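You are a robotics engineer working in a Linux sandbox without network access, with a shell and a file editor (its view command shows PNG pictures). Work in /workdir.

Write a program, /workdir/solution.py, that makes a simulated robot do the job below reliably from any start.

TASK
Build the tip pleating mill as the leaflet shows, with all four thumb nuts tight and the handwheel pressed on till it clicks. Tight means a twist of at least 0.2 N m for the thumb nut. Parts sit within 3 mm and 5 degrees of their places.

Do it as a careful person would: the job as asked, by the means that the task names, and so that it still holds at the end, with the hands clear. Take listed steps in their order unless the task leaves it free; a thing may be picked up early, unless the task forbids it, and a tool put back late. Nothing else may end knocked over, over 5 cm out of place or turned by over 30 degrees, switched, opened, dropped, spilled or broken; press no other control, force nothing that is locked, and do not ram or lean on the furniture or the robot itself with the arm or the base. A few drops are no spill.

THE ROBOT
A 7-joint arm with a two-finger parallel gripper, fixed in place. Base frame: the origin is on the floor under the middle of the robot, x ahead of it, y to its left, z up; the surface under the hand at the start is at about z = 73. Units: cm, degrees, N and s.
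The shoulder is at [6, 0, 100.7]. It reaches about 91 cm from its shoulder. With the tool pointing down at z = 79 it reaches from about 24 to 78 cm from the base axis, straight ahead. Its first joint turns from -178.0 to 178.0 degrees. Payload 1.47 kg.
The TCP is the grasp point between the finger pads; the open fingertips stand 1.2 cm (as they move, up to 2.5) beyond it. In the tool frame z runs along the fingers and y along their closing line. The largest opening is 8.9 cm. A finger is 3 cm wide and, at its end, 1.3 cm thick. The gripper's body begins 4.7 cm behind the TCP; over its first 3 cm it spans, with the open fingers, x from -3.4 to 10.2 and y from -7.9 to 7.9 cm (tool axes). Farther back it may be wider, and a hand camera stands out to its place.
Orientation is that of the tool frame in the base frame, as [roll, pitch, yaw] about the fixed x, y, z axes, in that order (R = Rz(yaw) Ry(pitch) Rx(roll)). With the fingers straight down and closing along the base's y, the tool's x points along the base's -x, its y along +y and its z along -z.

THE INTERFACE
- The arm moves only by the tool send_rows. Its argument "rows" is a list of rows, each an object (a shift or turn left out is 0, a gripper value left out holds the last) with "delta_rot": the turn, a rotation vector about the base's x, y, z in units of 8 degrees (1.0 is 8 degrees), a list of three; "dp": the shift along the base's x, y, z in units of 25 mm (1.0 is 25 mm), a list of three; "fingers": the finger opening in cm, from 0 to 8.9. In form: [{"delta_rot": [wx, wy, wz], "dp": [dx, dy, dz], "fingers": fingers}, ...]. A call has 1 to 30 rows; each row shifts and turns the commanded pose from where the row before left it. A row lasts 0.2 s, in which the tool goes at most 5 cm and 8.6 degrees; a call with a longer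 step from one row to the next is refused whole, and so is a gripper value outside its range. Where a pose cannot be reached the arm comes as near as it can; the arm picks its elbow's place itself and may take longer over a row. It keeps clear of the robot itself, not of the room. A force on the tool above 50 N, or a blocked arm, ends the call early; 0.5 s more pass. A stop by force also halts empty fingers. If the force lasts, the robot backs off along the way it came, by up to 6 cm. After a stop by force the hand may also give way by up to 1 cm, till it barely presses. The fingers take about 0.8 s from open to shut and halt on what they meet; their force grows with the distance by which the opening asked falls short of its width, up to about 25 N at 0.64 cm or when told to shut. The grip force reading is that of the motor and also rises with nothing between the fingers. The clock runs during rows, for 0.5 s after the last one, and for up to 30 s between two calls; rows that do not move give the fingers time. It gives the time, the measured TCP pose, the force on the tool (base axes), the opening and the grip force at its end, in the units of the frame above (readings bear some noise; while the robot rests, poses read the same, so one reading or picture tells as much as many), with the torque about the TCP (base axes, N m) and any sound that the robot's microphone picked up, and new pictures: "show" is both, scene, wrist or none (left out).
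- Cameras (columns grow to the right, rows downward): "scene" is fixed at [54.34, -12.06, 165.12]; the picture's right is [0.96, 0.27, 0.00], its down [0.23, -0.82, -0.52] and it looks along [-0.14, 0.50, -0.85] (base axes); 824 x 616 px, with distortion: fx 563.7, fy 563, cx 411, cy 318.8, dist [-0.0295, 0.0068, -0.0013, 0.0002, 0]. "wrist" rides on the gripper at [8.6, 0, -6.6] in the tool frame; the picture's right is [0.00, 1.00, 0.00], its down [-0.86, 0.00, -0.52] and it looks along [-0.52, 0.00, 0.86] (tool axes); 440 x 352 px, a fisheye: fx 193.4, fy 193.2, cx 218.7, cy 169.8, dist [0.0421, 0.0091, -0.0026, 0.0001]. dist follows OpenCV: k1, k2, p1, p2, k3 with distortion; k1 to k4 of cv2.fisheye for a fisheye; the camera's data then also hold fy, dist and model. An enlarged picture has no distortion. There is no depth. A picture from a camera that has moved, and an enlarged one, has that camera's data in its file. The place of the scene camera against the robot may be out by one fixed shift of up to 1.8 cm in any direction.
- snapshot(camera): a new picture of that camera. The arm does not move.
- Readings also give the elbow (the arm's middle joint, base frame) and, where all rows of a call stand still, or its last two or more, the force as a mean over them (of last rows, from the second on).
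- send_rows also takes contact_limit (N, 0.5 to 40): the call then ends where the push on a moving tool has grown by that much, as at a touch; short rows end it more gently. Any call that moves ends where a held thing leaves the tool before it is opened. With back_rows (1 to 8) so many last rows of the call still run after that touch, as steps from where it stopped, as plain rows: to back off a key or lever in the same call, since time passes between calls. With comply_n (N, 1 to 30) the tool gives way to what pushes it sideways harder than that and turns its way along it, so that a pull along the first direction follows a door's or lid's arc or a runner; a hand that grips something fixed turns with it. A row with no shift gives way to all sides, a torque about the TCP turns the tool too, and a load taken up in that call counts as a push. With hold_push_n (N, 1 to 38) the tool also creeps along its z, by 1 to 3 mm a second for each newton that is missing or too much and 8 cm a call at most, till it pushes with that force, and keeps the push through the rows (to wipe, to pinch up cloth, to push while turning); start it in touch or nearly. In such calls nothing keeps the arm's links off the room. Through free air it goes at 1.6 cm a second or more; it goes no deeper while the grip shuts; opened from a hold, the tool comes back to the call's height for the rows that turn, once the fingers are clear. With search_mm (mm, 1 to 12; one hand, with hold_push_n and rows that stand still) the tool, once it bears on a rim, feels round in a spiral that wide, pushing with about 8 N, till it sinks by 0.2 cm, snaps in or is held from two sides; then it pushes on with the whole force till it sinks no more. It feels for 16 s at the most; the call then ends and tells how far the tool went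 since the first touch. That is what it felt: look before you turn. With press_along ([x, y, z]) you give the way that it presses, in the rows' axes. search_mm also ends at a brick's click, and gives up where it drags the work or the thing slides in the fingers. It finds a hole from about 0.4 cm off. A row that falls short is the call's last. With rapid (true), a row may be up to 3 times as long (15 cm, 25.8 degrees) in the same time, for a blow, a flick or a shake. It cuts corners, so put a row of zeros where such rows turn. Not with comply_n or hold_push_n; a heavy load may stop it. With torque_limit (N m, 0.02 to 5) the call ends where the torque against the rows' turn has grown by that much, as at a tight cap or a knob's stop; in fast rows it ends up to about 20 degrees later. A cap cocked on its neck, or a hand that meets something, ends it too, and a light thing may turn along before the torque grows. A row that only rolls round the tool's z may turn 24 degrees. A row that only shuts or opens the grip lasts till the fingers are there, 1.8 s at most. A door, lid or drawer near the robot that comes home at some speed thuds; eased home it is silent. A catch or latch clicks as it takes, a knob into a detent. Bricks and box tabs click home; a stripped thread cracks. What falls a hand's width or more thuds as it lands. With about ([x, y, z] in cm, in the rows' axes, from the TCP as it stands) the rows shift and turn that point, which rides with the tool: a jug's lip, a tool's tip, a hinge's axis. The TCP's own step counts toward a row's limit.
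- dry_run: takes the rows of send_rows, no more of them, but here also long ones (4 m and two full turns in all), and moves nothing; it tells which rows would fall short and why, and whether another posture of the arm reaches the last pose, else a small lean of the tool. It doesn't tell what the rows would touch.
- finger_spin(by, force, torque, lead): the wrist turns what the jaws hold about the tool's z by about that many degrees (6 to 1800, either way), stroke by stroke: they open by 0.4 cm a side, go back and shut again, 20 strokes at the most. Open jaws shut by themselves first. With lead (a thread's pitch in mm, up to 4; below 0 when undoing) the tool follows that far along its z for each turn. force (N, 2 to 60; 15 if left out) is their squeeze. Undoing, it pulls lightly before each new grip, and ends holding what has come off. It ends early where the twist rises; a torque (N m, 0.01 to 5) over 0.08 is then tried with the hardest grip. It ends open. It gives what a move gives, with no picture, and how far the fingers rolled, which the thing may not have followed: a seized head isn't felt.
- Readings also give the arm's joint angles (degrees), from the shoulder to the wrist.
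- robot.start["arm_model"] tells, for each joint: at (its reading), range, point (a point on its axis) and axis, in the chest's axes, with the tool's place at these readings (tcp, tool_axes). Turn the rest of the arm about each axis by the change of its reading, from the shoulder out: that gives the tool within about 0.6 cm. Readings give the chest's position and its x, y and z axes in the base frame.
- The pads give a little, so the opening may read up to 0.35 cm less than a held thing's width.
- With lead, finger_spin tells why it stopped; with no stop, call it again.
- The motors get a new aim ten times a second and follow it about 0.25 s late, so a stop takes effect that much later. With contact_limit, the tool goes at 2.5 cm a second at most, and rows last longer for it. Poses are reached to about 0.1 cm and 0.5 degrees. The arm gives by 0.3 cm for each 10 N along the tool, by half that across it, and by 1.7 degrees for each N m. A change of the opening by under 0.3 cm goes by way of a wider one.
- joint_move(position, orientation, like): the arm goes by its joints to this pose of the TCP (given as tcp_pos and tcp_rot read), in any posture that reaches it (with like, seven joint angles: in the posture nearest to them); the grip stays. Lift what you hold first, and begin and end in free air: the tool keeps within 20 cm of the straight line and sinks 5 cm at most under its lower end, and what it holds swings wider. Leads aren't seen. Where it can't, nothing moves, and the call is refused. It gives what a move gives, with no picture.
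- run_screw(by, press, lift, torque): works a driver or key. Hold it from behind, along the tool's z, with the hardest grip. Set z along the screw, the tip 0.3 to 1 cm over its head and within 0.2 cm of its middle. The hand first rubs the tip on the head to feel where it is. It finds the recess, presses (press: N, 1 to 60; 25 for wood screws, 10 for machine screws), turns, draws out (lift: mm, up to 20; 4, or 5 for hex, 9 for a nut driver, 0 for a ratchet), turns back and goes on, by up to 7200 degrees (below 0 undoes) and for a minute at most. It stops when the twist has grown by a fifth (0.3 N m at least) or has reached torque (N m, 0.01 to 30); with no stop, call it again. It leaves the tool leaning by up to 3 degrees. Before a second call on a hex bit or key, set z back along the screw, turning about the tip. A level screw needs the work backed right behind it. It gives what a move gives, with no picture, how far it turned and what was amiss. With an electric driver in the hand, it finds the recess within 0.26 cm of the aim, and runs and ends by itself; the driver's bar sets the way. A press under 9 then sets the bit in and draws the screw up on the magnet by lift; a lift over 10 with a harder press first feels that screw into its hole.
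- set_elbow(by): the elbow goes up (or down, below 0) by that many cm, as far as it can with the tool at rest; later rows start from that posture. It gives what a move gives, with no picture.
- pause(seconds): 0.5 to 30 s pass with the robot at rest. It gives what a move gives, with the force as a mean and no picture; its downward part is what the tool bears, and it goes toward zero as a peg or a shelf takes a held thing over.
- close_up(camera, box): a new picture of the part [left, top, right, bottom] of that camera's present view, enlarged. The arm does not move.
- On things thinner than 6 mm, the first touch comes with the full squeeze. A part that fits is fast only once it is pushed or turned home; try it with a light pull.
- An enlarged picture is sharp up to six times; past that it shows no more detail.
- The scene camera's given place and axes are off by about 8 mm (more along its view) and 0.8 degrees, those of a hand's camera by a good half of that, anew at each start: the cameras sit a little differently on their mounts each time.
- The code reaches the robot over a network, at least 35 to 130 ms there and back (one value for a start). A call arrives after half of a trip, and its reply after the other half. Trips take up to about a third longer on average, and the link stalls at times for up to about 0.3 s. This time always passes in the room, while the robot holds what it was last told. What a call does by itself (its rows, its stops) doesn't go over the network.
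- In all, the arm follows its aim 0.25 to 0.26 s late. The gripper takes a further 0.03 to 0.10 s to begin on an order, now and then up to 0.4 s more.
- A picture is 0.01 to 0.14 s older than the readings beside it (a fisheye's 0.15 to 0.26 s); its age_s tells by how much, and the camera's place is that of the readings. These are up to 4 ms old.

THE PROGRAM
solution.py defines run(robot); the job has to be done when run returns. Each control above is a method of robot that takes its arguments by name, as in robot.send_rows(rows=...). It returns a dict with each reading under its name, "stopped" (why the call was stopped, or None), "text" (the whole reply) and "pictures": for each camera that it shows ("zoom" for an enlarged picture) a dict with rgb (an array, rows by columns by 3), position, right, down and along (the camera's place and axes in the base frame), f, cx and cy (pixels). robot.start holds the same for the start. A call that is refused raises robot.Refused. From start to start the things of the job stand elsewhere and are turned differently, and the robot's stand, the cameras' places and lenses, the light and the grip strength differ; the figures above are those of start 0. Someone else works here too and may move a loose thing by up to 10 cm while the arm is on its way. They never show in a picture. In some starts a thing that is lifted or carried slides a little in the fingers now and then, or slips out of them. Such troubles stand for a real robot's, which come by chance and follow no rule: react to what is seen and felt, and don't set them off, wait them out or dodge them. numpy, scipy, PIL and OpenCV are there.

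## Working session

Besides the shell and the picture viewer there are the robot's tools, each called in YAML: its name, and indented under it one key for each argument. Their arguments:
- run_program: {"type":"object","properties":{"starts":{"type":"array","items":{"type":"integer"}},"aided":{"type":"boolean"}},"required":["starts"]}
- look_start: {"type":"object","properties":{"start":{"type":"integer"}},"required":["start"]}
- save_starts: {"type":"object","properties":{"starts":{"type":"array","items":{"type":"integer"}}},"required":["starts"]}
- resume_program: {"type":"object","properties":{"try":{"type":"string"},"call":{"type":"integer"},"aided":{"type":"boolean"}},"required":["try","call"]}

Start 0 reads:
time: 0.0
tcp_pos: [2.93, 51.3, 111.54]
tcp_rot: [-180.0, 0.0, -180.0]
contact_force: [-0.3, -1.0, -1.3]
ft_torque: [0.0, 0.05, -0.01]
opening: 8.88
finger_force: 0.1
joint angles: [91.7, 8.3, 2.0, 82.5, -0.2, 89.2, -86.4]
elbow: [5.56, 9.48, 128.95]
chest position: [-0.01, 0.01, 100.67]
chest axes: [[1.0, 0.0002, 0.0], [-0.0002, 1.0, 0.0], [0.0, 0.0, 1.0]]
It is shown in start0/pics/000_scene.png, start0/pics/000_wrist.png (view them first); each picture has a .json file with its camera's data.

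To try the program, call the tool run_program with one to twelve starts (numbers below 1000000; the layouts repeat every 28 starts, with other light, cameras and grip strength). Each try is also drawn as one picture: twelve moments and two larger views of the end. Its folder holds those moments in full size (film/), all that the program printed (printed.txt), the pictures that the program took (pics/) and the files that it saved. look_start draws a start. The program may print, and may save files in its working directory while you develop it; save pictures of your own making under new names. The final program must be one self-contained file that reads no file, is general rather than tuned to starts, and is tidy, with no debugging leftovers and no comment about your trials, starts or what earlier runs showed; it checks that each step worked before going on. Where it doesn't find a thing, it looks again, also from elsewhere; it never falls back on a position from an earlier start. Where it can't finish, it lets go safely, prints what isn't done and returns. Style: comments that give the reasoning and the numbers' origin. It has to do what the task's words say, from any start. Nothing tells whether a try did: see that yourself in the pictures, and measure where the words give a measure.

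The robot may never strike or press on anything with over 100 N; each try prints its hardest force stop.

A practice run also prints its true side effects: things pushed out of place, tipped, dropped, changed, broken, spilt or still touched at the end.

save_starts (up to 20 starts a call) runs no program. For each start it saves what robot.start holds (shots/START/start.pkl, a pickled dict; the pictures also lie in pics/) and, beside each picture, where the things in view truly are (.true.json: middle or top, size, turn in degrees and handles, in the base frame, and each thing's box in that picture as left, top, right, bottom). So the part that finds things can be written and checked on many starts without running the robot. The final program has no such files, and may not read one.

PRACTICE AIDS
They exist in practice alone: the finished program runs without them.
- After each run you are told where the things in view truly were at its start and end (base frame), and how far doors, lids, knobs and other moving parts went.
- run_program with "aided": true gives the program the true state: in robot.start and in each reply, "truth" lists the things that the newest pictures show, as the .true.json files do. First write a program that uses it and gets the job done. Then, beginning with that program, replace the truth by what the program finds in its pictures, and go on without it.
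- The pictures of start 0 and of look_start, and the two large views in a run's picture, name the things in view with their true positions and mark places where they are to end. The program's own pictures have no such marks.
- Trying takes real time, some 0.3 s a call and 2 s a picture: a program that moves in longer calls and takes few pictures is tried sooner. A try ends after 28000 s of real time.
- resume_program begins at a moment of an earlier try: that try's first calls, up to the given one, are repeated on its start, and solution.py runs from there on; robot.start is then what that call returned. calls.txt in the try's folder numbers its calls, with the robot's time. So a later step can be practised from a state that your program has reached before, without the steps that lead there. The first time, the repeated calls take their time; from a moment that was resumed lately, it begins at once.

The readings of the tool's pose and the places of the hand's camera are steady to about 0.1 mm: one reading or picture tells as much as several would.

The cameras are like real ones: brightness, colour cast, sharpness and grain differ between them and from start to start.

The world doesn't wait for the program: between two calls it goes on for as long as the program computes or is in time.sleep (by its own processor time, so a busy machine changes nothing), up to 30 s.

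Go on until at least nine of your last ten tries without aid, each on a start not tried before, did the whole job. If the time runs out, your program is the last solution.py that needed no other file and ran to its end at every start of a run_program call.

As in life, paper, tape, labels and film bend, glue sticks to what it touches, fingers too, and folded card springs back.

```bash
cd /workdir; ls -laR . | head -50; cat start0/pics/*.json; nproc; free -g; python3 -V
```

```text
.:
total 16
drwxr-xr-x  4 agent agent 4096 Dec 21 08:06 .
drwxr-xr-x 22 root  root  4096 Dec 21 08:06 ..
drwxr-xr-x  2 agent agent 4096 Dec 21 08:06 pics
drwxr-xr-x  3 agent agent 4096 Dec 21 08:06 start0

./pics:
total 8
drwxr-xr-x 2 agent agent 4096 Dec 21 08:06 .
drwxr-xr-x 4 agent agent 4096 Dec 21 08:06 ..

./start0:
total 12
drwxr-xr-x 3 agent agent 4096 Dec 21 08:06 .
drwxr-xr-x 4 agent agent 4096 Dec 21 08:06 ..
drwxr-xr-x 2 agent agent 4096 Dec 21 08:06 pics

./start0/pics:
total 900
drwxr-xr-x 2 agent agent   4096 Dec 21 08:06 .
drwxr-xr-x 3 agent agent   4096 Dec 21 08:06 ..
-rw-r--r-- 1 agent agent    272 Jan  1  1970 000_scene.json
-rw-r--r-- 1 agent agent 685570 Jan  1  1970 000_scene.png
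-rw-r--r-- 1 agent agent    269 Jan  1  1970 000_wrist.json
-rw-r--r-- 1 agent agent 216379 Jan  1  1970 000_wrist.png
{"position": [54.34, -12.06, 165.12], "right": [0.962, 0.273, 0.0], "down": [0.2326, -0.8196, -0.5235], "along": [-0.1429, 0.5037, -0.852], "f": 563.7, "cx": 411.0, "cy": 318.8, "fy": 563.0, "dist": [-0.0295, 0.0068, -0.0013, 0.0002, 0], "model": "radial", "age_s": 0.039}{"position": [-5.77, 51.32, 118.17], "right": [0.0006, 1.0, 0.0013], "down": [0.8561, -0.0012, 0.5167], "along": [0.5167, 0.0007, -0.8561], "f": 193.4, "cx": 218.7, "cy": 169.8, "fy": 193.2, "dist": [0.0421, 0.0091, -0.0026, 0.0001], "model": "fisheye", "age_s": 0.231}2
               total        used        free      shared  buff/cache   available
Mem:               3           0           3           0           0           3
Swap:              0           0           0
Python 3.13.15
```

View /workdir/start0/pics/000_scene.png

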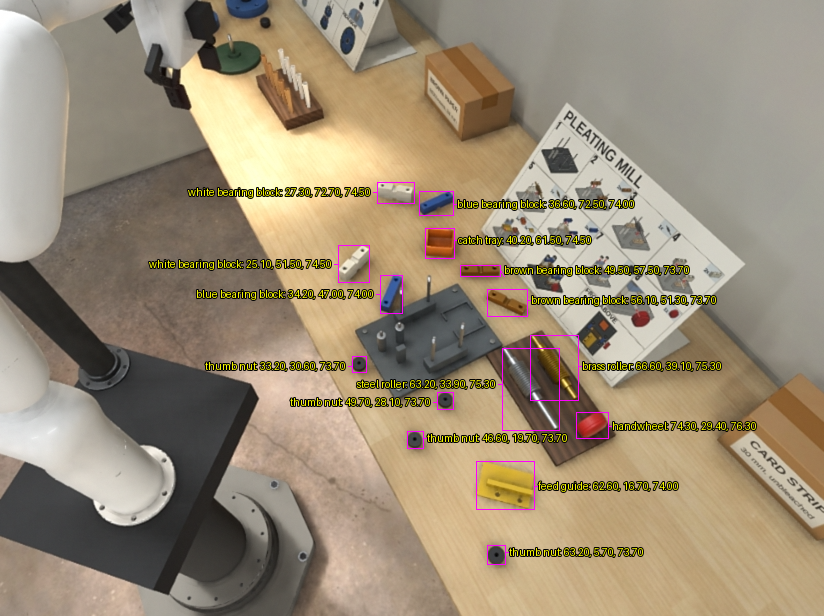

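View /workdir/start0/pics/000_wrist.png

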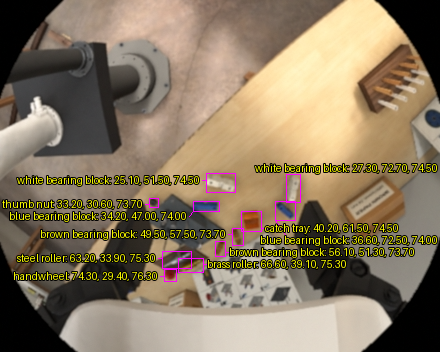

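save_starts:
  starts: [0,1,2,3,4,5,6,7,8,9,10,11,12,13,14,15,16,17,18,19]

```text
shots/0: start.pkl, pics/000_scene.true.json, pics/000_wrist.true.json
shots/1: start.pkl, pics/000_scene.true.json, pics/000_wrist.true.json
shots/2: start.pkl, pics/000_scene.true.json, pics/000_wrist.true.json
shots/3: start.pkl, pics/000_scene.true.json, pics/000_wrist.true.json
shots/4: start.pkl, pics/000_scene.true.json, pics/000_wrist.true.json
shots/5: start.pkl, pics/000_scene.true.json, pics/000_wrist.true.json
shots/6: start.pkl, pics/000_scene.true.json, pics/000_wrist.true.json
shots/7: start.pkl, pics/000_scene.true.json, pics/000_wrist.true.json
shots/8: start.pkl, pics/000_scene.true.json, pics/000_wrist.true.json
shots/9: start.pkl, pics/000_scene.true.json, pics/000_wrist.true.json
shots/10: start.pkl, pics/000_scene.true.json, pics/000_wrist.true.json
shots/11: start.pkl, pics/000_scene.true.json, pics/000_wrist.true.json
shots/12: start.pkl, pics/000_scene.true.json, pics/000_wrist.true.json
shots/13: start.pkl, pics/000_scene.true.json, pics/000_wrist.true.json
shots/14: start.pkl, pics/000_scene.true.json, pics/000_wrist.true.json
shots/15: start.pkl, pics/000_scene.true.json, pics/000_wrist.true.json
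shots/16: start.pkl, pics/000_scene.true.json, pics/000_wrist.true.json
shots/17: start.pkl, pics/000_scene.true.json, pics/000_wrist.true.json
shots/18: start.pkl, pics/000_scene.true.json, pics/000_wrist.true.json
shots/19: start.pkl, pics/000_scene.true.json, pics/000_wrist.true.json
```

```bash
cd /workdir; cat > solution.py <<'E'
import numpy as np, pickle
from PIL import Image
def run(robot):
    s = robot.start
    print({k:(v if k!='pictures' else list(v)) for k,v in s.items()})
    print([m for m in dir(robot) if not m.startswith('_')])
    boxes = [[480,95,750,390],[510,100,650,240],[600,150,750,300],[480,190,620,330],[560,250,700,390],[345,265,505,405],[480,320,625,470],[465,445,550,520],[370,170,540,325]]
    for i,b in enumerate(boxes):
        r = robot.close_up(camera='scene', box=b)
        p = r['pictures']['zoom']
        print(r['text'], {k:v for k,v in p.items() if k!='rgb'}, p['rgb'].shape)
E
```

```text
(no output)
```

run_program:
  starts: [0]
  aided: true

```text
start 0: the program ran to its end; ended at 1 s after 9 calls; force stops 0; side effects: none; picture: runs/002_start0/film.png
truly, at the start (base frame, cm): brown bearing block middle [49.5, 57.5, 73.7], turned 106.0 degrees; brown bearing block middle [56.1, 51.3, 73.7], turned -105.0 degrees; white bearing block middle [25.1, 51.5, 74.5], turned 160.0 degrees; white bearing block middle [27.3, 72.7, 74.5], turned 93.0 degrees; blue bearing block middle [36.6, 72.5, 74.0], turned 137.0 degrees; blue bearing block middle [34.2, 47.0, 74.0], turned 177.0 degrees; steel roller middle [63.2, 33.9, 75.3], turned 42.0 degrees; brass roller middle [66.6, 39.1, 75.3], turned 42.0 degrees; feed guide middle [62.6, 16.7, 74.0], turned 91.0 degrees; catch tray middle [40.2, 61.5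, 74.5], turned -168.0 degrees; handwheel middle [74.3, 29.4, 76.3], turned -138.0 degrees; thumb nut middle [63.2, 5.7, 73.7], turned -123.0 degrees; thumb nut middle [46.6, 19.7, 73.7], turned 138.0 degrees; thumb nut middle [33.2, 30.6, 73.7], turned -10.0 degrees; thumb nut middle [49.7, 28.1, 73.7], turned 35.0 degrees
truly, at the end (base frame, cm): brown bearing block middle [49.5, 57.5, 73.7], turned 106.0 degrees; brown bearing block middle [56.1, 51.3, 73.7], turned -105.0 degrees; white bearing block middle [25.1, 51.5, 74.5], turned 160.0 degrees; white bearing block middle [27.3, 72.7, 74.5], turned 93.0 degrees; blue bearing block middle [36.6, 72.5, 74.0], turned 137.0 degrees; blue bearing block middle [34.2, 47.0, 74.0], turned 177.0 degrees; steel roller middle [63.2, 33.9, 75.3], turned 42.0 degrees; brass roller middle [66.6, 39.1, 75.3], turned 42.0 degrees; feed guide middle [62.6, 16.7, 74.0], turned 91.0 degrees; catch tray middle [40.2, 61.5, 74.5], turned -168.0 degrees; handwheel middle [74.3, 29.4, 76.3], turned -138.0 degrees; thumb nut middle [63.2, 5.7, 73.7], turned -123.0 degrees; thumb nut middle [46.6, 19.7, 73.7], turned 138.0 degrees; thumb nut middle [33.2, 30.6, 73.7], turned -10.0 degrees; thumb nut middle [49.7, 28.1, 73.7], turned 35.0 degrees
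ay([0.962, 0.273, 0.   ]), 'down': array([ 0.2326, -0.8196, -0.5235]), 'along': array([-0.1429,  0.5037, -0.852 ]), 'f': 1156.7, 'cx': -11.0, 'cy': 464.7, 'age_s': 0.02} (613, 824, 3)
4.33 times; it has an f, cx and cy of its own {'position': array([ 54.34, -12.06, 165.12]), 'right': array([0.962, 0.273, 0.   ]), 'down': array([ 0.2326, -0.8196, -0.5235]), 'along': array([-0.1429,  0.5037, -0.852 ]), 'f': 2441.0, 'cx': -324.1, 'cy': 955.0, 'age_s': 0.03} (613, 824, 3)
4.04 times; it has an f, cx and cy of its own {'position': array([ 54.34, -12.06, 165.12]), 'right': array([0.962, 0.273, 0.   ]), 'down': array([ 0.2326, -0.8196, -0.5235]), 'along': array([-0.1429,  0.5037, -0.852 ]), 'f': 2277.2, 'cx': -663.5, 'cy': 688.9, 'age_s': 0.04} (613, 824, 3)
4.35 times; it has an f, cx and cy of its own {'position': array([ 54.34, -12.06, 165.12]), 'right': array([0.962, 0.273, 0.   ]), 'down': array([ 0.2326, -0.8196, -0.5235]), 'along': array([-0.1429,  0.5037, -0.852 ]), 'f': 2454.3, 'cx': -195.4, 'cy': 563.6, 'age_s': 0.03} (613, 824, 3)
4.34 times; it has an f, cx and cy of its own {'position': array([ 54.34, -12.06, 165.12]), 'right': array([0.962, 0.273, 0.   ]), 'down': array([ 0.2326, -0.8196, -0.5235]), 'along': array([-0.1429,  0.5037, -0.852 ]), 'f': 2446.8, 'cx': -544.2, 'cy': 300.3, 'age_s': 0.041} (613, 824, 3)
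4.37 times; it has an f, cx and cy of its own {'position': array([ 54.34, -12.06, 165.12]), 'right': array([0.962, 0.273, 0.   ]), 'down': array([ 0.2326, -0.8196, -0.5235]), 'along': array([-0.1429,  0.5037, -0.852 ]), 'f': 2461.6, 'cx': 350.7, 'cy': 235.3, 'age_s': 0.018} (613, 824, 3)
4.05 times; it has an f, cx and cy of its own {'position': array([ 54.34, -12.06, 165.12]), 'right': array([0.962, 0.273, 0.   ]), 'down': array([ 0.2326, -0.8196, -0.5235]), 'along': array([-0.1429,  0.5037, -0.852 ]), 'f': 2283.6, 'cx': -164.2, 'cy': -4.9, 'age_s': 0.018} (613, 824, 3)
8.05 times; it has an f, cx and cy of its own {'position': array([ 54.34, -12.06, 165.12]), 'right': array([0.962, 0.273, 0.   ]), 'down': array([ 0.2326, -0.8196, -0.5235]), 'along': array([-0.1429,  0.5037, -0.852 ]), 'f': 4539.1, 'cx': -368.8, 'cy': -1020.0, 'age_s': 0.028} (613, 824, 3)
3.94 times; it has an f, cx and cy of its own {'position': array([ 54.34, -12.06, 165.12]), 'right': array([0.962, 0.273, 0.   ]), 'down': array([ 0.2326, -0.8196, -0.5235]), 'along': array([-0.1429,  0.5037, -0.852 ]), 'f': 2221.3, 'cx': 237.9, 'cy': 588.4, 'age_s': 0.018} (613, 824, 3)
```

```bash
cd /workdir; ls -R runs | head -60; cat runs/002_start0/printed.txt | head -c 9000; echo; cat shots/0/pics/000_scene.true.json
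```

```text
runs:
002_start0

runs/002_start0:
calls.txt
film
film.png
pics
printed.txt
solution.py

runs/002_start0/film:
00_0s.png
01_0s.png
02_0s.png
03_0s.png
04_0s.png
05_0s.png
06_1s.png
07_1s.png
08_1s.png
09_1s.png
10_1s.png
11_1s.png

runs/002_start0/pics:
000_scene.json
000_scene.png
000_wrist.json
000_wrist.png
001_zoom.json
001_zoom.png
002_zoom.json
002_zoom.png
003_zoom.json
003_zoom.png
004_zoom.json
004_zoom.png
005_zoom.json
005_zoom.png
006_zoom.json
006_zoom.png
007_zoom.json
007_zoom.png
008_zoom.json
008_zoom.png
009_zoom.json
009_zoom.png
{'stopped': None, 'text': 'time: 0.0\ntcp_pos: [2.93, 51.3, 111.54]\ntcp_rot: [-180.0, 0.0, -180.0]\ncontact_force: [-0.3, -1.0, -1.3]\nft_torque: [0.0, 0.05, -0.01]\nopening: 8.88\nfinger_force: 0.1\njoint angles: [91.7, 8.3, 2.0, 82.5, -0.2, 89.2, -86.4]\nelbow: [5.56, 9.48, 128.95]\nchest position: [-0.01, 0.01, 100.67]\nchest axes: [[1.0, 0.0002, 0.0], [-0.0002, 1.0, 0.0], [0.0, 0.0, 1.0]]', 'time': 0.0, 'tcp_pos': [2.93, 51.3, 111.54], 'tcp_rot': [-180.0, 0.0, -180.0], 'contact_force': [-0.3, -1.0, -1.3], 'ft_torque': [0.0, 0.05, -0.01], 'opening': 8.88, 'finger_force': 0.1, 'joint angles': [91.7, 8.3, 2.0, 82.5, -0.2, 89.2, -86.4], 'elbow': [5.56, 9.48, 128.95], 'chest position': [-0.01, 0.01, 100.67], 'chest axes': [[1.0, 0.0002, 0.0], [-0.0002, 1.0, 0.0], [0.0, 0.0, 1.0]], 'truth': [{'name': 'brown bearing block', 'centre': [49.5, 57.5, 73.7], 'size': [1.8, 7.6, 1.5], 'yaw': 106.0, 'tilt': 0, 'foot_top_z': [73.0, 74.5]}, {'name': 'brown bearing block', 'centre': [56.1, 51.3, 73.7], 'size': [1.8, 7.6, 1.5], 'yaw': -105.0, 'tilt': 0, 'foot_top_z': [73.0, 74.5]}, {'name': 'white bearing block', 'centre': [25.1, 51.5, 74.5], 'size': [1.8, 7.6, 3.0], 'yaw': 160.0, 'tilt': 0, 'foot_top_z': [73.0, 76.0]}, {'name':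 'white bearing block', 'centre': [27.3, 72.7, 74.5], 'size': [1.8, 7.6, 3.0], 'yaw': 93.0, 'tilt': 0, 'foot_top_z': [73.0, 76.0]}, {'name': 'blue bearing block', 'centre': [36.6, 72.5, 74.0], 'size': [1.8, 7.6, 2.0], 'yaw': 137.0, 'tilt': 0, 'foot_top_z': [73.0, 75.0]}, {'name': 'blue bearing block', 'centre': [34.2, 47.0, 74.0], 'size': [1.8, 7.6, 2.0], 'yaw': 177.0, 'tilt': 0, 'foot_top_z': [73.0, 75.0]}, {'name': 'steel roller', 'centre': [63.2, 33.9, 75.3], 'size': [2.9, 2.9, 16.9], 'yaw': 42.0, 'tilt': 90, 'foot_top_z': [73.7, 76.8]}, {'name': 'brass roller', 'centre': [66.6, 39.1, 75.3], 'size': [2.9, 2.9, 13.8], 'yaw': 42.0, 'tilt': 90, 'foot_top_z': [73.7, 76.8]}, {'name': 'feed guide', 'centre': [62.6, 16.7, 74.0], 'size': [5.6, 8.4, 2.1], 'yaw': 91.0, 'tilt': 0, 'foot_top_z': [73.0, 75.1]}, {'name': 'catch tray', 'centre': [40.2, 61.5, 74.5], 'size': [5.6, 5.0, 3.0], 'yaw': -168.0, 'tilt': 0, 'foot_top_z': [73.0, 76.0]}, {'name': 'handwheel', 'centre': [74.3, 29.4, 76.3], 'size': [5.0, 5.0, 2.1], 'yaw': -138.0, 'tilt': 90, 'foot_top_z': [73.7, 78.9]}, {'name': 'thumb nut', 'centre': [63.2, 5.7, 73.7], 'size': [2.6, 2.6, 1.5], 'yaw': -123.0, 'tilt': 0, 'foot_top_z': [73.0, 74.5]}, {'name': 'thumb nut', 'centre': [46.6, 19.7, 73.7], 'size': [2.6, 2.6, 1.5], 'yaw': 138.0, 'tilt': 0, 'foot_top_z': [73.0, 74.5]}, {'name': 'thumb nut', 'centre': [33.2, 30.6, 73.7], 'size': [2.6, 2.6, 1.5], 'yaw': -10.0, 'tilt': 0, 'foot_top_z': [73.0, 74.5]}, {'name': 'thumb nut', 'centre': [49.7, 28.1, 73.7], 'size': [2.6, 2.6, 1.5], 'yaw': 35.0, 'tilt': 0, 'foot_top_z': [73.0, 74.5]}], 'pictures': ['scene', 'wrist'], 'arm_model': {'at': [91.66, 8.3, 1.98, 82.48, -0.24, 89.21, -86.37], 'range': [[-175.0, 175.0], [-116.0, 118.0], [-175.0, 175.0], [-3.0, 181.0], [-175.0, 175.0], [-95.0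, 178.0], [-175.0, 175.0]], 'point': [[6.0, 0.0, 0.0], [6.0, 0.0, 0.0], [5.88, 4.23, 28.99], [5.55, 9.41, 28.24], [3.42, 43.7, 35.52], [3.42, 43.7, 35.52], [2.93, 51.29, 25.82]], 'axis': [[0.0, 0.0, 1.0], [-0.9996, -0.0289, 0.0], [-0.0042, 0.1443, 0.9895], [-0.998, -0.063, 0.005], [-0.0631, 0.9979, -0.0136], [-0.998, -0.0631, 0.0008], [-0.0008, 0.0001, -1.0]], 'slides': [False, False, False, False, False, False, False], 'tcp': [2.92, 51.29, 10.84], 'tool_axes': [[-1.0, 0.0003, 0.0008], [0.0003, 1.0, 0.0001], [-0.0008, 0.0001, -1.0]]}}
['Refused', 'start']
2.05 times; it has an f, cx and cy of its own {'position': array([ 54.34, -12.06, 165.12]), 'right': array([0.962, 0.273, 0.   ]), 'down': array([ 0.2326, -0.8196, -0.5235]), 'along': array([-0.1429,  0.5037, -0.852 ]), 'f': 1156.7, 'cx': -11.0, 'cy': 464.7, 'age_s': 0.02} (613, 824, 3)
4.33 times; it has an f, cx and cy of its own {'position': array([ 54.34, -12.06, 165.12]), 'right': array([0.962, 0.273, 0.   ]), 'down': array([ 0.2326, -0.8196, -0.5235]), 'along': array([-0.1429,  0.5037, -0.852 ]), 'f': 2441.0, 'cx': -324.1, 'cy': 955.0, 'age_s': 0.03} (613, 824, 3)
4.04 times; it has an f, cx and cy of its own {'position': array([ 54.34, -12.06, 165.12]), 'right': array([0.962, 0.273, 0.   ]), 'down': array([ 0.2326, -0.8196, -0.5235]), 'along': array([-0.1429,  0.5037, -0.852 ]), 'f': 2277.2, 'cx': -663.5, 'cy': 688.9, 'age_s': 0.04} (613, 824, 3)
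4.35 times; it has an f, cx and cy of its own {'position': array([ 54.34, -12.06, 165.12]), 'right': array([0.962, 0.273, 0.   ]), 'down': array([ 0.2326, -0.8196, -0.5235]), 'along': array([-0.1429,  0.5037, -0.852 ]), 'f': 2454.3, 'cx': -195.4, 'cy': 563.6, 'age_s': 0.03} (613, 824, 3)
4.34 times; it has an f, cx and cy of its own {'position': array([ 54.34, -12.06, 165.12]), 'right': array([0.962, 0.273, 0.   ]), 'down': array([ 0.2326, -0.8196, -0.5235]), 'along': array([-0.1429,  0.5037, -0.852 ]), 'f': 2446.8, 'cx': -544.2, 'cy': 300.3, 'age_s': 0.041} (613, 824, 3)
4.37 times; it has an f, cx and cy of its own {'position': array([ 54.34, -12.06, 165.12]), 'right': array([0.962, 0.273, 0.   ]), 'down': array([ 0.2326, -0.8196, -0.5235]), 'along': array([-0.1429,  0.5037, -0.852 ]), 'f': 2461.6, 'cx': 350.7, 'cy': 235.3, 'age_s': 0.018} (613, 824, 3)
4.05 times; it has an f, cx and cy of its own {'position': array([ 54.34, -12.06, 165.12]), 'right': array([0.962, 0.273, 0.   ]), 'down': array([ 0.2326, -0.8196, -0.5235]), 'along': array([-0.1429,  0.5037, -0.852 ]), 'f': 2283.6, 'cx': -164.2, 'cy': -4.9, 'age_s': 0.018} (613, 824, 3)
8.05 times; it has an f, cx and cy of its own {'position': array([ 54.34, -12.06, 165.12]), 'right': array([0.962, 0.273, 0.   ]), 'down': array([ 0.2326, -0.8196, -0.5235]), 'along': array([-0.1429,  0.5037, -0.852 ]), 'f': 4539.1, 'cx': -368.8, 'cy': -1020.0, 'age_s': 0.028} (613, 824, 3)
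3.94 times; it has an f, cx and cy of its own {'position': array([ 54.34, -12.06, 165.12]), 'right': array([0.962, 0.273, 0.   ]), 'down': array([ 0.2326, -0.8196, -0.5235]), 'along': array([-0.1429,  0.5037, -0.852 ]), 'f': 2221.3, 'cx': 237.9, 'cy': 588.4, 'age_s': 0.018} (613, 824, 3)

{"time_s": 0.0, "things": [{"name": "brown bearing block", "centre": [49.5, 57.5, 73.7], "size": [1.8, 7.6, 1.5], "yaw": 106.0, "tilt": 0, "foot_top_z": [73.0, 74.5], "box": [460, 265, 500, 276]}, {"name": "brown bearing block", "centre": [56.1, 51.3, 73.7], "size": [1.8, 7.6, 1.5], "yaw": -105.0, "tilt": 0, "foot_top_z": [73.0, 74.5], "box": [487, 289, 527, 316]}, {"name": "white bearing block", "centre": [25.1, 51.5, 74.5], "size": [1.8, 7.6, 3.0], "yaw": 160.0, "tilt": 0, "foot_top_z": [73.0, 76.0], "box": [338, 245, 369, 282]}, {"name": "white bearing block", "centre": [27.3, 72.7, 74.5], "size": [1.8, 7.6, 3.0], "yaw": 93.0, "tilt": 0, "foot_top_z": [73.0, 76.0], "box": [377, 182, 414, 203]}, {"name": "blue bearing block", "centre": [36.6, 72.5, 74.0], "size": [1.8, 7.6, 2.0], "yaw": 137.0, "tilt": 0, "foot_top_z": [73.0, 75.0], "box": [419, 191, 453, 215]}, {"name": "blue bearing block", "centre": [34.2, 47.0, 74.0], "size": [1.8, 7.6, 2.0], "yaw": 177.0, "tilt": 0, "foot_top_z": [73.0, 75.0], "box": [380, 275, 402, 313]}, {"name": "steel roller", "centre": [63.2, 33.9, 75.3], "size": [2.9, 2.9, 16.9], "yaw": 42.0, "tilt": 90, "foot_top_z": [73.7, 76.8], "box": [502, 348, 559, 430]}, {"name": "brass roller", "centre": [66.6, 39.1, 75.3], "size": [2.9, 2.9, 13.8], "yaw": 42.0, "tilt": 90, "foot_top_z": [73.7, 76.8], "box": [530, 335, 578, 400]}, {"name": "feed guide", "centre": [62.6, 16.7, 74.0], "size": [5.6, 8.4, 2.1], "yaw": 91.0, "tilt": 0, "foot_top_z": [73.0, 75.1], "box": [476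, 461, 534, 509]}, {"name": "catch tray", "centre": [40.2, 61.5, 74.5], "size": [5.6, 5.0, 3.0], "yaw": -168.0, "tilt": 0, "foot_top_z": [73.0, 76.0], "box": [425, 228, 454, 258]}, {"name": "handwheel", "centre": [74.3, 29.4, 76.3], "size": [5.0, 5.0, 2.1], "yaw": -138.0, "tilt": 90, "foot_top_z": [73.7, 78.9], "box": [576, 412, 608, 438]}, {"name": "thumb nut", "centre": [63.2, 5.7, 73.7], "size": [2.6, 2.6, 1.5], "yaw": -123.0, "tilt": 0, "foot_top_z": [73.0, 74.5], "box": [487, 545, 505, 564]}, {"name": "thumb nut", "centre": [46.6, 19.7, 73.7], "size": [2.6, 2.6, 1.5], "yaw": 138.0, "tilt": 0, "foot_top_z": [73.0, 74.5], "box": [407, 431, 423, 448]}, {"name": "thumb nut", "centre": [33.2, 30.6, 73.7], "size": [2.6, 2.6, 1.5], "yaw": -10.0, "tilt": 0, "foot_top_z": [73.0, 74.5], "box": [352, 356, 366, 372]}, {"name": "thumb nut", "centre": [49.7, 28.1, 73.7], "size": [2.6, 2.6, 1.5], "yaw": 35.0, "tilt": 0, "foot_top_z": [73.0, 74.5], "box": [437, 392, 453, 409]}]}
```

View /workdir/runs/002_start0/pics/001_zoom.png

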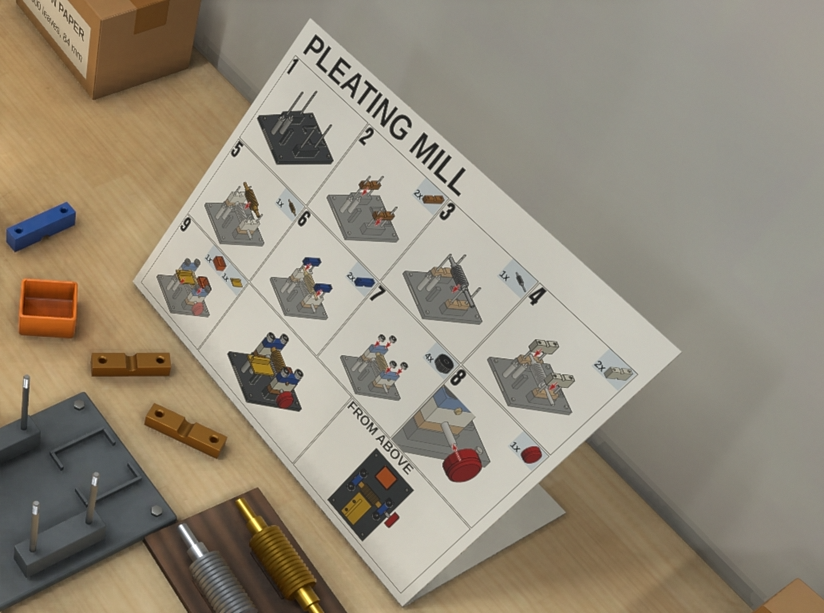

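View /workdir/runs/002_start0/pics/006_zoom.png

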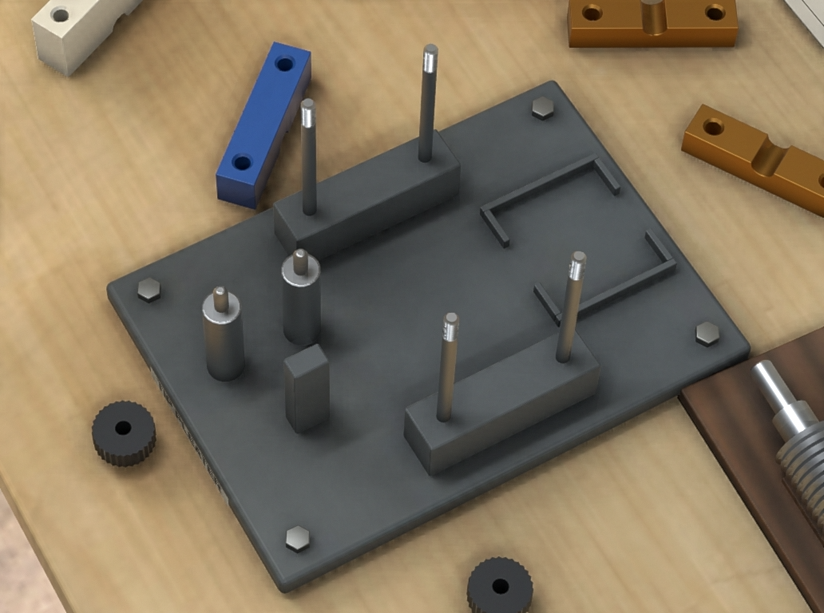

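View /workdir/runs/002_start0/pics/007_zoom.png

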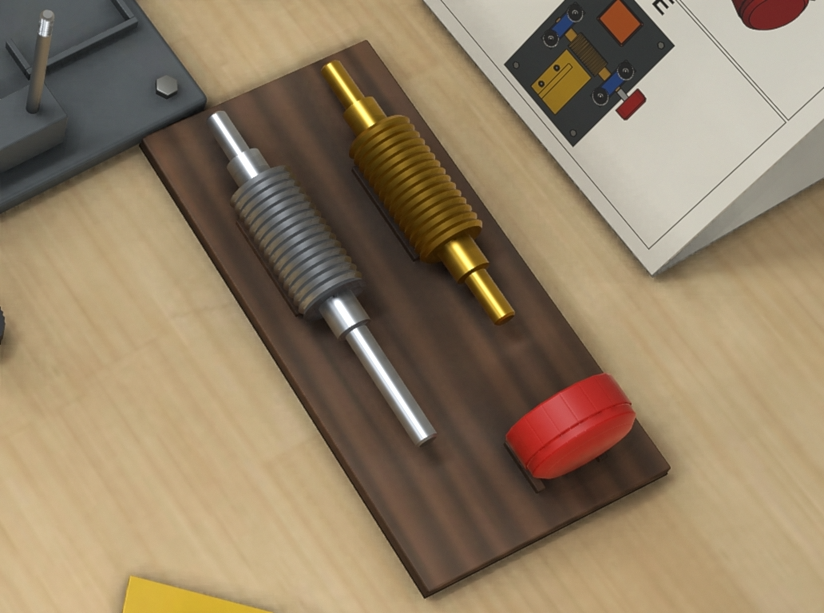

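View /workdir/runs/002_start0/film.png

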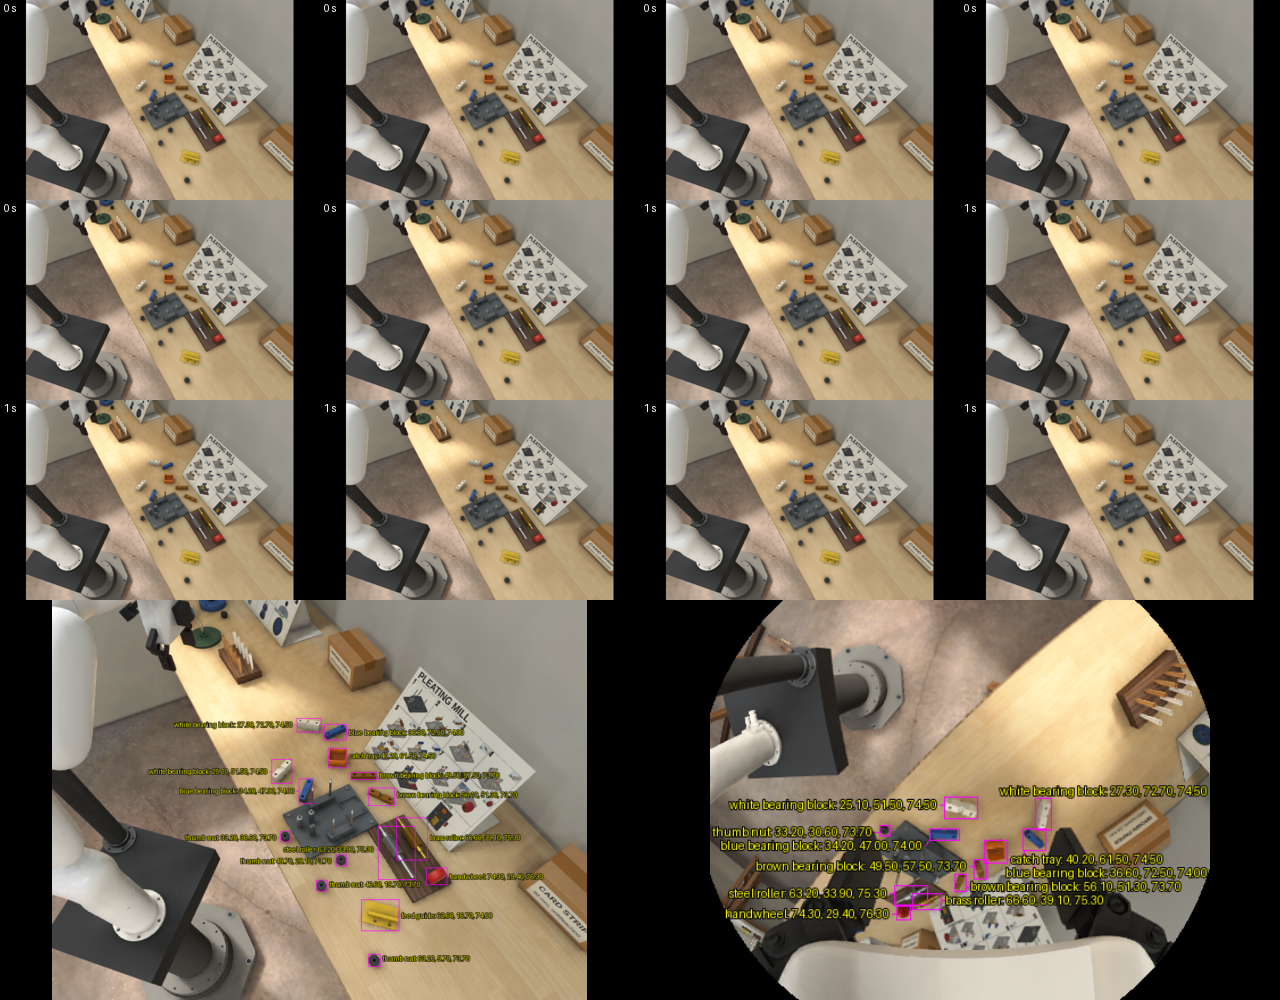

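```bash
cd /workdir; cat > solution.py <<'E'
import numpy as np, pickle, cv2
def run(robot):
    # leaflet corners in zoom 1
    f,cx,cy = 1156.7,-11.0,464.7
    C = np.array([[310,18],[681,351],[404,606],[134,281]],float)
    N = (C-[cx,cy])/f
    W,H=2400,1800
    Hm = cv2.getPerspectiveTransform(np.float32([[0,0],[W,0],[W,H],[0,H]]),np.float32(N))
    acc=np.zeros((H,W,3));wt=np.zeros((H,W,1))
    for y in range(95,390,60):
      for x in range(480,750,85):
        r = robot.close_up(camera='scene', box=[x-10,y-10,x+110,y+80])
        p = r['pictures']['zoom']
        K=np.array([[p['f'],0,p['cx']],[0,p['f'],p['cy']],[0,0,1]])
        im=cv2.warpPerspective(p['rgb'],K@Hm,(W,H),flags=cv2.INTER_CUBIC|cv2.WARP_INVERSE_MAP)
        m=np.zeros(p['rgb'].shape[:2],np.float32);m[5:-5,5:-5]=1
        m=cv2.warpPerspective(m,K@Hm,(W,H),flags=cv2.INTER_NEAREST|cv2.WARP_INVERSE_MAP)[...,None]
        acc+=im*m;wt+=m
    cv2.imwrite('leaflet.png',(acc/np.maximum(wt,1)).astype(np.uint8)[...,::-1])
E
python3 - <<'E'
import cv2,numpy as np
ims=[cv2.resize(cv2.imread(f'/workdir/shots/{i}/pics/000_scene.png'),(618,462)) for i in range(1,20)]
for k in range(0,18,6):
    cv2.imwrite(f'/workdir/pics/m{k}.png',np.vstack([np.hstack(ims[k+j*3:k+j*3+3]) for j in range(2)]))
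E
```

```text
(no output)
```

run_program:
  starts: [0]

```text
start 0: the program crashed; ended at 2 s after 4 calls; force stops 0; side effects: none; picture: runs/003_start0/film.png
truly, at the start (base frame, cm): brown bearing block middle [49.5, 57.5, 73.7], turned 106.0 degrees; brown bearing block middle [56.1, 51.3, 73.7], turned -105.0 degrees; white bearing block middle [25.1, 51.5, 74.5], turned 160.0 degrees; white bearing block middle [27.3, 72.7, 74.5], turned 93.0 degrees; blue bearing block middle [36.6, 72.5, 74.0], turned 137.0 degrees; blue bearing block middle [34.2, 47.0, 74.0], turned 177.0 degrees; steel roller middle [63.2, 33.9, 75.3], turned 42.0 degrees; brass roller middle [66.6, 39.1, 75.3], turned 42.0 degrees; feed guide middle [62.6, 16.7, 74.0], turned 91.0 degrees; catch tray middle [40.2, 61.5, 74.5], turned -168.0 degrees; handwheel middle [74.3, 29.4, 76.3], turned -138.0 degrees; thumb nut middle [63.2, 5.7, 73.7], turned -123.0 degrees; thumb nut middle [46.6, 19.7, 73.7], turned 138.0 degrees; thumb nut middle [33.2, 30.6, 73.7], turned -10.0 degrees; thumb nut middle [49.7, 28.1, 73.7], turned 35.0 degrees
truly, at the end (base frame, cm): brown bearing block middle [49.5, 57.5, 73.7], turned 106.0 degrees; brown bearing block middle [56.1, 51.3, 73.7], turned -105.0 degrees; white bearing block middle [25.1, 51.5, 74.5], turned 160.0 degrees; white bearing block middle [27.3, 72.7, 74.5], turned 93.0 degrees; blue bearing block middle [36.6, 72.5, 74.0], turned 137.0 degrees; blue bearing block middle [34.2, 47.0, 74.0], turned 177.0 degrees; steel roller middle [63.2, 33.9, 75.3], turned 42.0 degrees; brass roller middle [66.6, 39.1, 75.3], turned 42.0 degrees; feed guide middle [62.6, 16.7, 74.0], turned 91.0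 degrees; catch tray middle [40.2, 61.5, 74.5], turned -168.0 degrees; handwheel middle [74.3, 29.4, 76.3], turned -138.0 degrees; thumb nut middle [63.2, 5.7, 73.7], turned -123.0 degrees; thumb nut middle [46.6, 19.7, 73.7], turned 138.0 degrees; thumb nut middle [33.2, 30.6, 73.7], turned -10.0 degrees; thumb nut middle [49.7, 28.1, 73.7], turned 35.0 degrees
Traceback (most recent call last):
  File "solution.py", line 12, in run
    r = robot.close_up(camera='scene', box=[x-10,y-10,x+110,y+80])
Refused: 845 is not a number from 0 to 824
```

```bash
cd /workdir; sed -i 's/range(480,750,85)/range(480,700,75)/' solution.py
```

```text
(no output)
```

run_program:
  starts: [0]
  aided: true

```text
start 0: the program ran to its end; ended at 6 s after 15 calls; force stops 0; side effects: none; picture: runs/004_start0/film.png
truly, at the start (base frame, cm): brown bearing block middle [49.5, 57.5, 73.7], turned 106.0 degrees; brown bearing block middle [56.1, 51.3, 73.7], turned -105.0 degrees; white bearing block middle [25.1, 51.5, 74.5], turned 160.0 degrees; white bearing block middle [27.3, 72.7, 74.5], turned 93.0 degrees; blue bearing block middle [36.6, 72.5, 74.0], turned 137.0 degrees; blue bearing block middle [34.2, 47.0, 74.0], turned 177.0 degrees; steel roller middle [63.2, 33.9, 75.3], turned 42.0 degrees; brass roller middle [66.6, 39.1, 75.3], turned 42.0 degrees; feed guide middle [62.6, 16.7, 74.0], turned 91.0 degrees; catch tray middle [40.2, 61.5, 74.5], turned -168.0 degrees; handwheel middle [74.3, 29.4, 76.3], turned -138.0 degrees; thumb nut middle [63.2, 5.7, 73.7], turned -123.0 degrees; thumb nut middle [46.6, 19.7, 73.7], turned 138.0 degrees; thumb nut middle [33.2, 30.6, 73.7], turned -10.0 degrees; thumb nut middle [49.7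, 28.1, 73.7], turned 35.0 degrees
truly, at the end (base frame, cm): brown bearing block middle [49.5, 57.5, 73.7], turned 106.0 degrees; brown bearing block middle [56.1, 51.3, 73.7], turned -105.0 degrees; white bearing block middle [25.1, 51.5, 74.5], turned 160.0 degrees; white bearing block middle [27.3, 72.7, 74.5], turned 93.0 degrees; blue bearing block middle [36.6, 72.5, 74.0], turned 137.0 degrees; blue bearing block middle [34.2, 47.0, 74.0], turned 177.0 degrees; steel roller middle [63.2, 33.9, 75.3], turned 42.0 degrees; brass roller middle [66.6, 39.1, 75.3], turned 42.0 degrees; feed guide middle [62.6, 16.7, 74.0], turned 91.0 degrees; catch tray middle [40.2, 61.5, 74.5], turned -168.0 degrees; handwheel middle [74.3, 29.4, 76.3], turned -138.0 degrees; thumb nut middle [63.2, 5.7, 73.7], turned -123.0 degrees; thumb nut middle [46.6, 19.7, 73.7], turned 138.0 degrees; thumb nut middle [33.2, 30.6, 73.7], turned -10.0 degrees; thumb nut middle [49.7, 28.1, 73.7], turned 35.0 degrees
```

```bash
cd /workdir; python3 - <<'E'
import cv2,glob
f=sorted(glob.glob('runs/*/leaflet.png'))[-1]
im=cv2.imread(f)
cv2.imwrite('pics/lf_a.png',im[150:1250,:1250]);cv2.imwrite('pics/lf_b.png',im[150:1250,1150:]);cv2.imwrite('pics/lf_c.png',im[1200:,:1900])
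E
```

```text
(no output)
```

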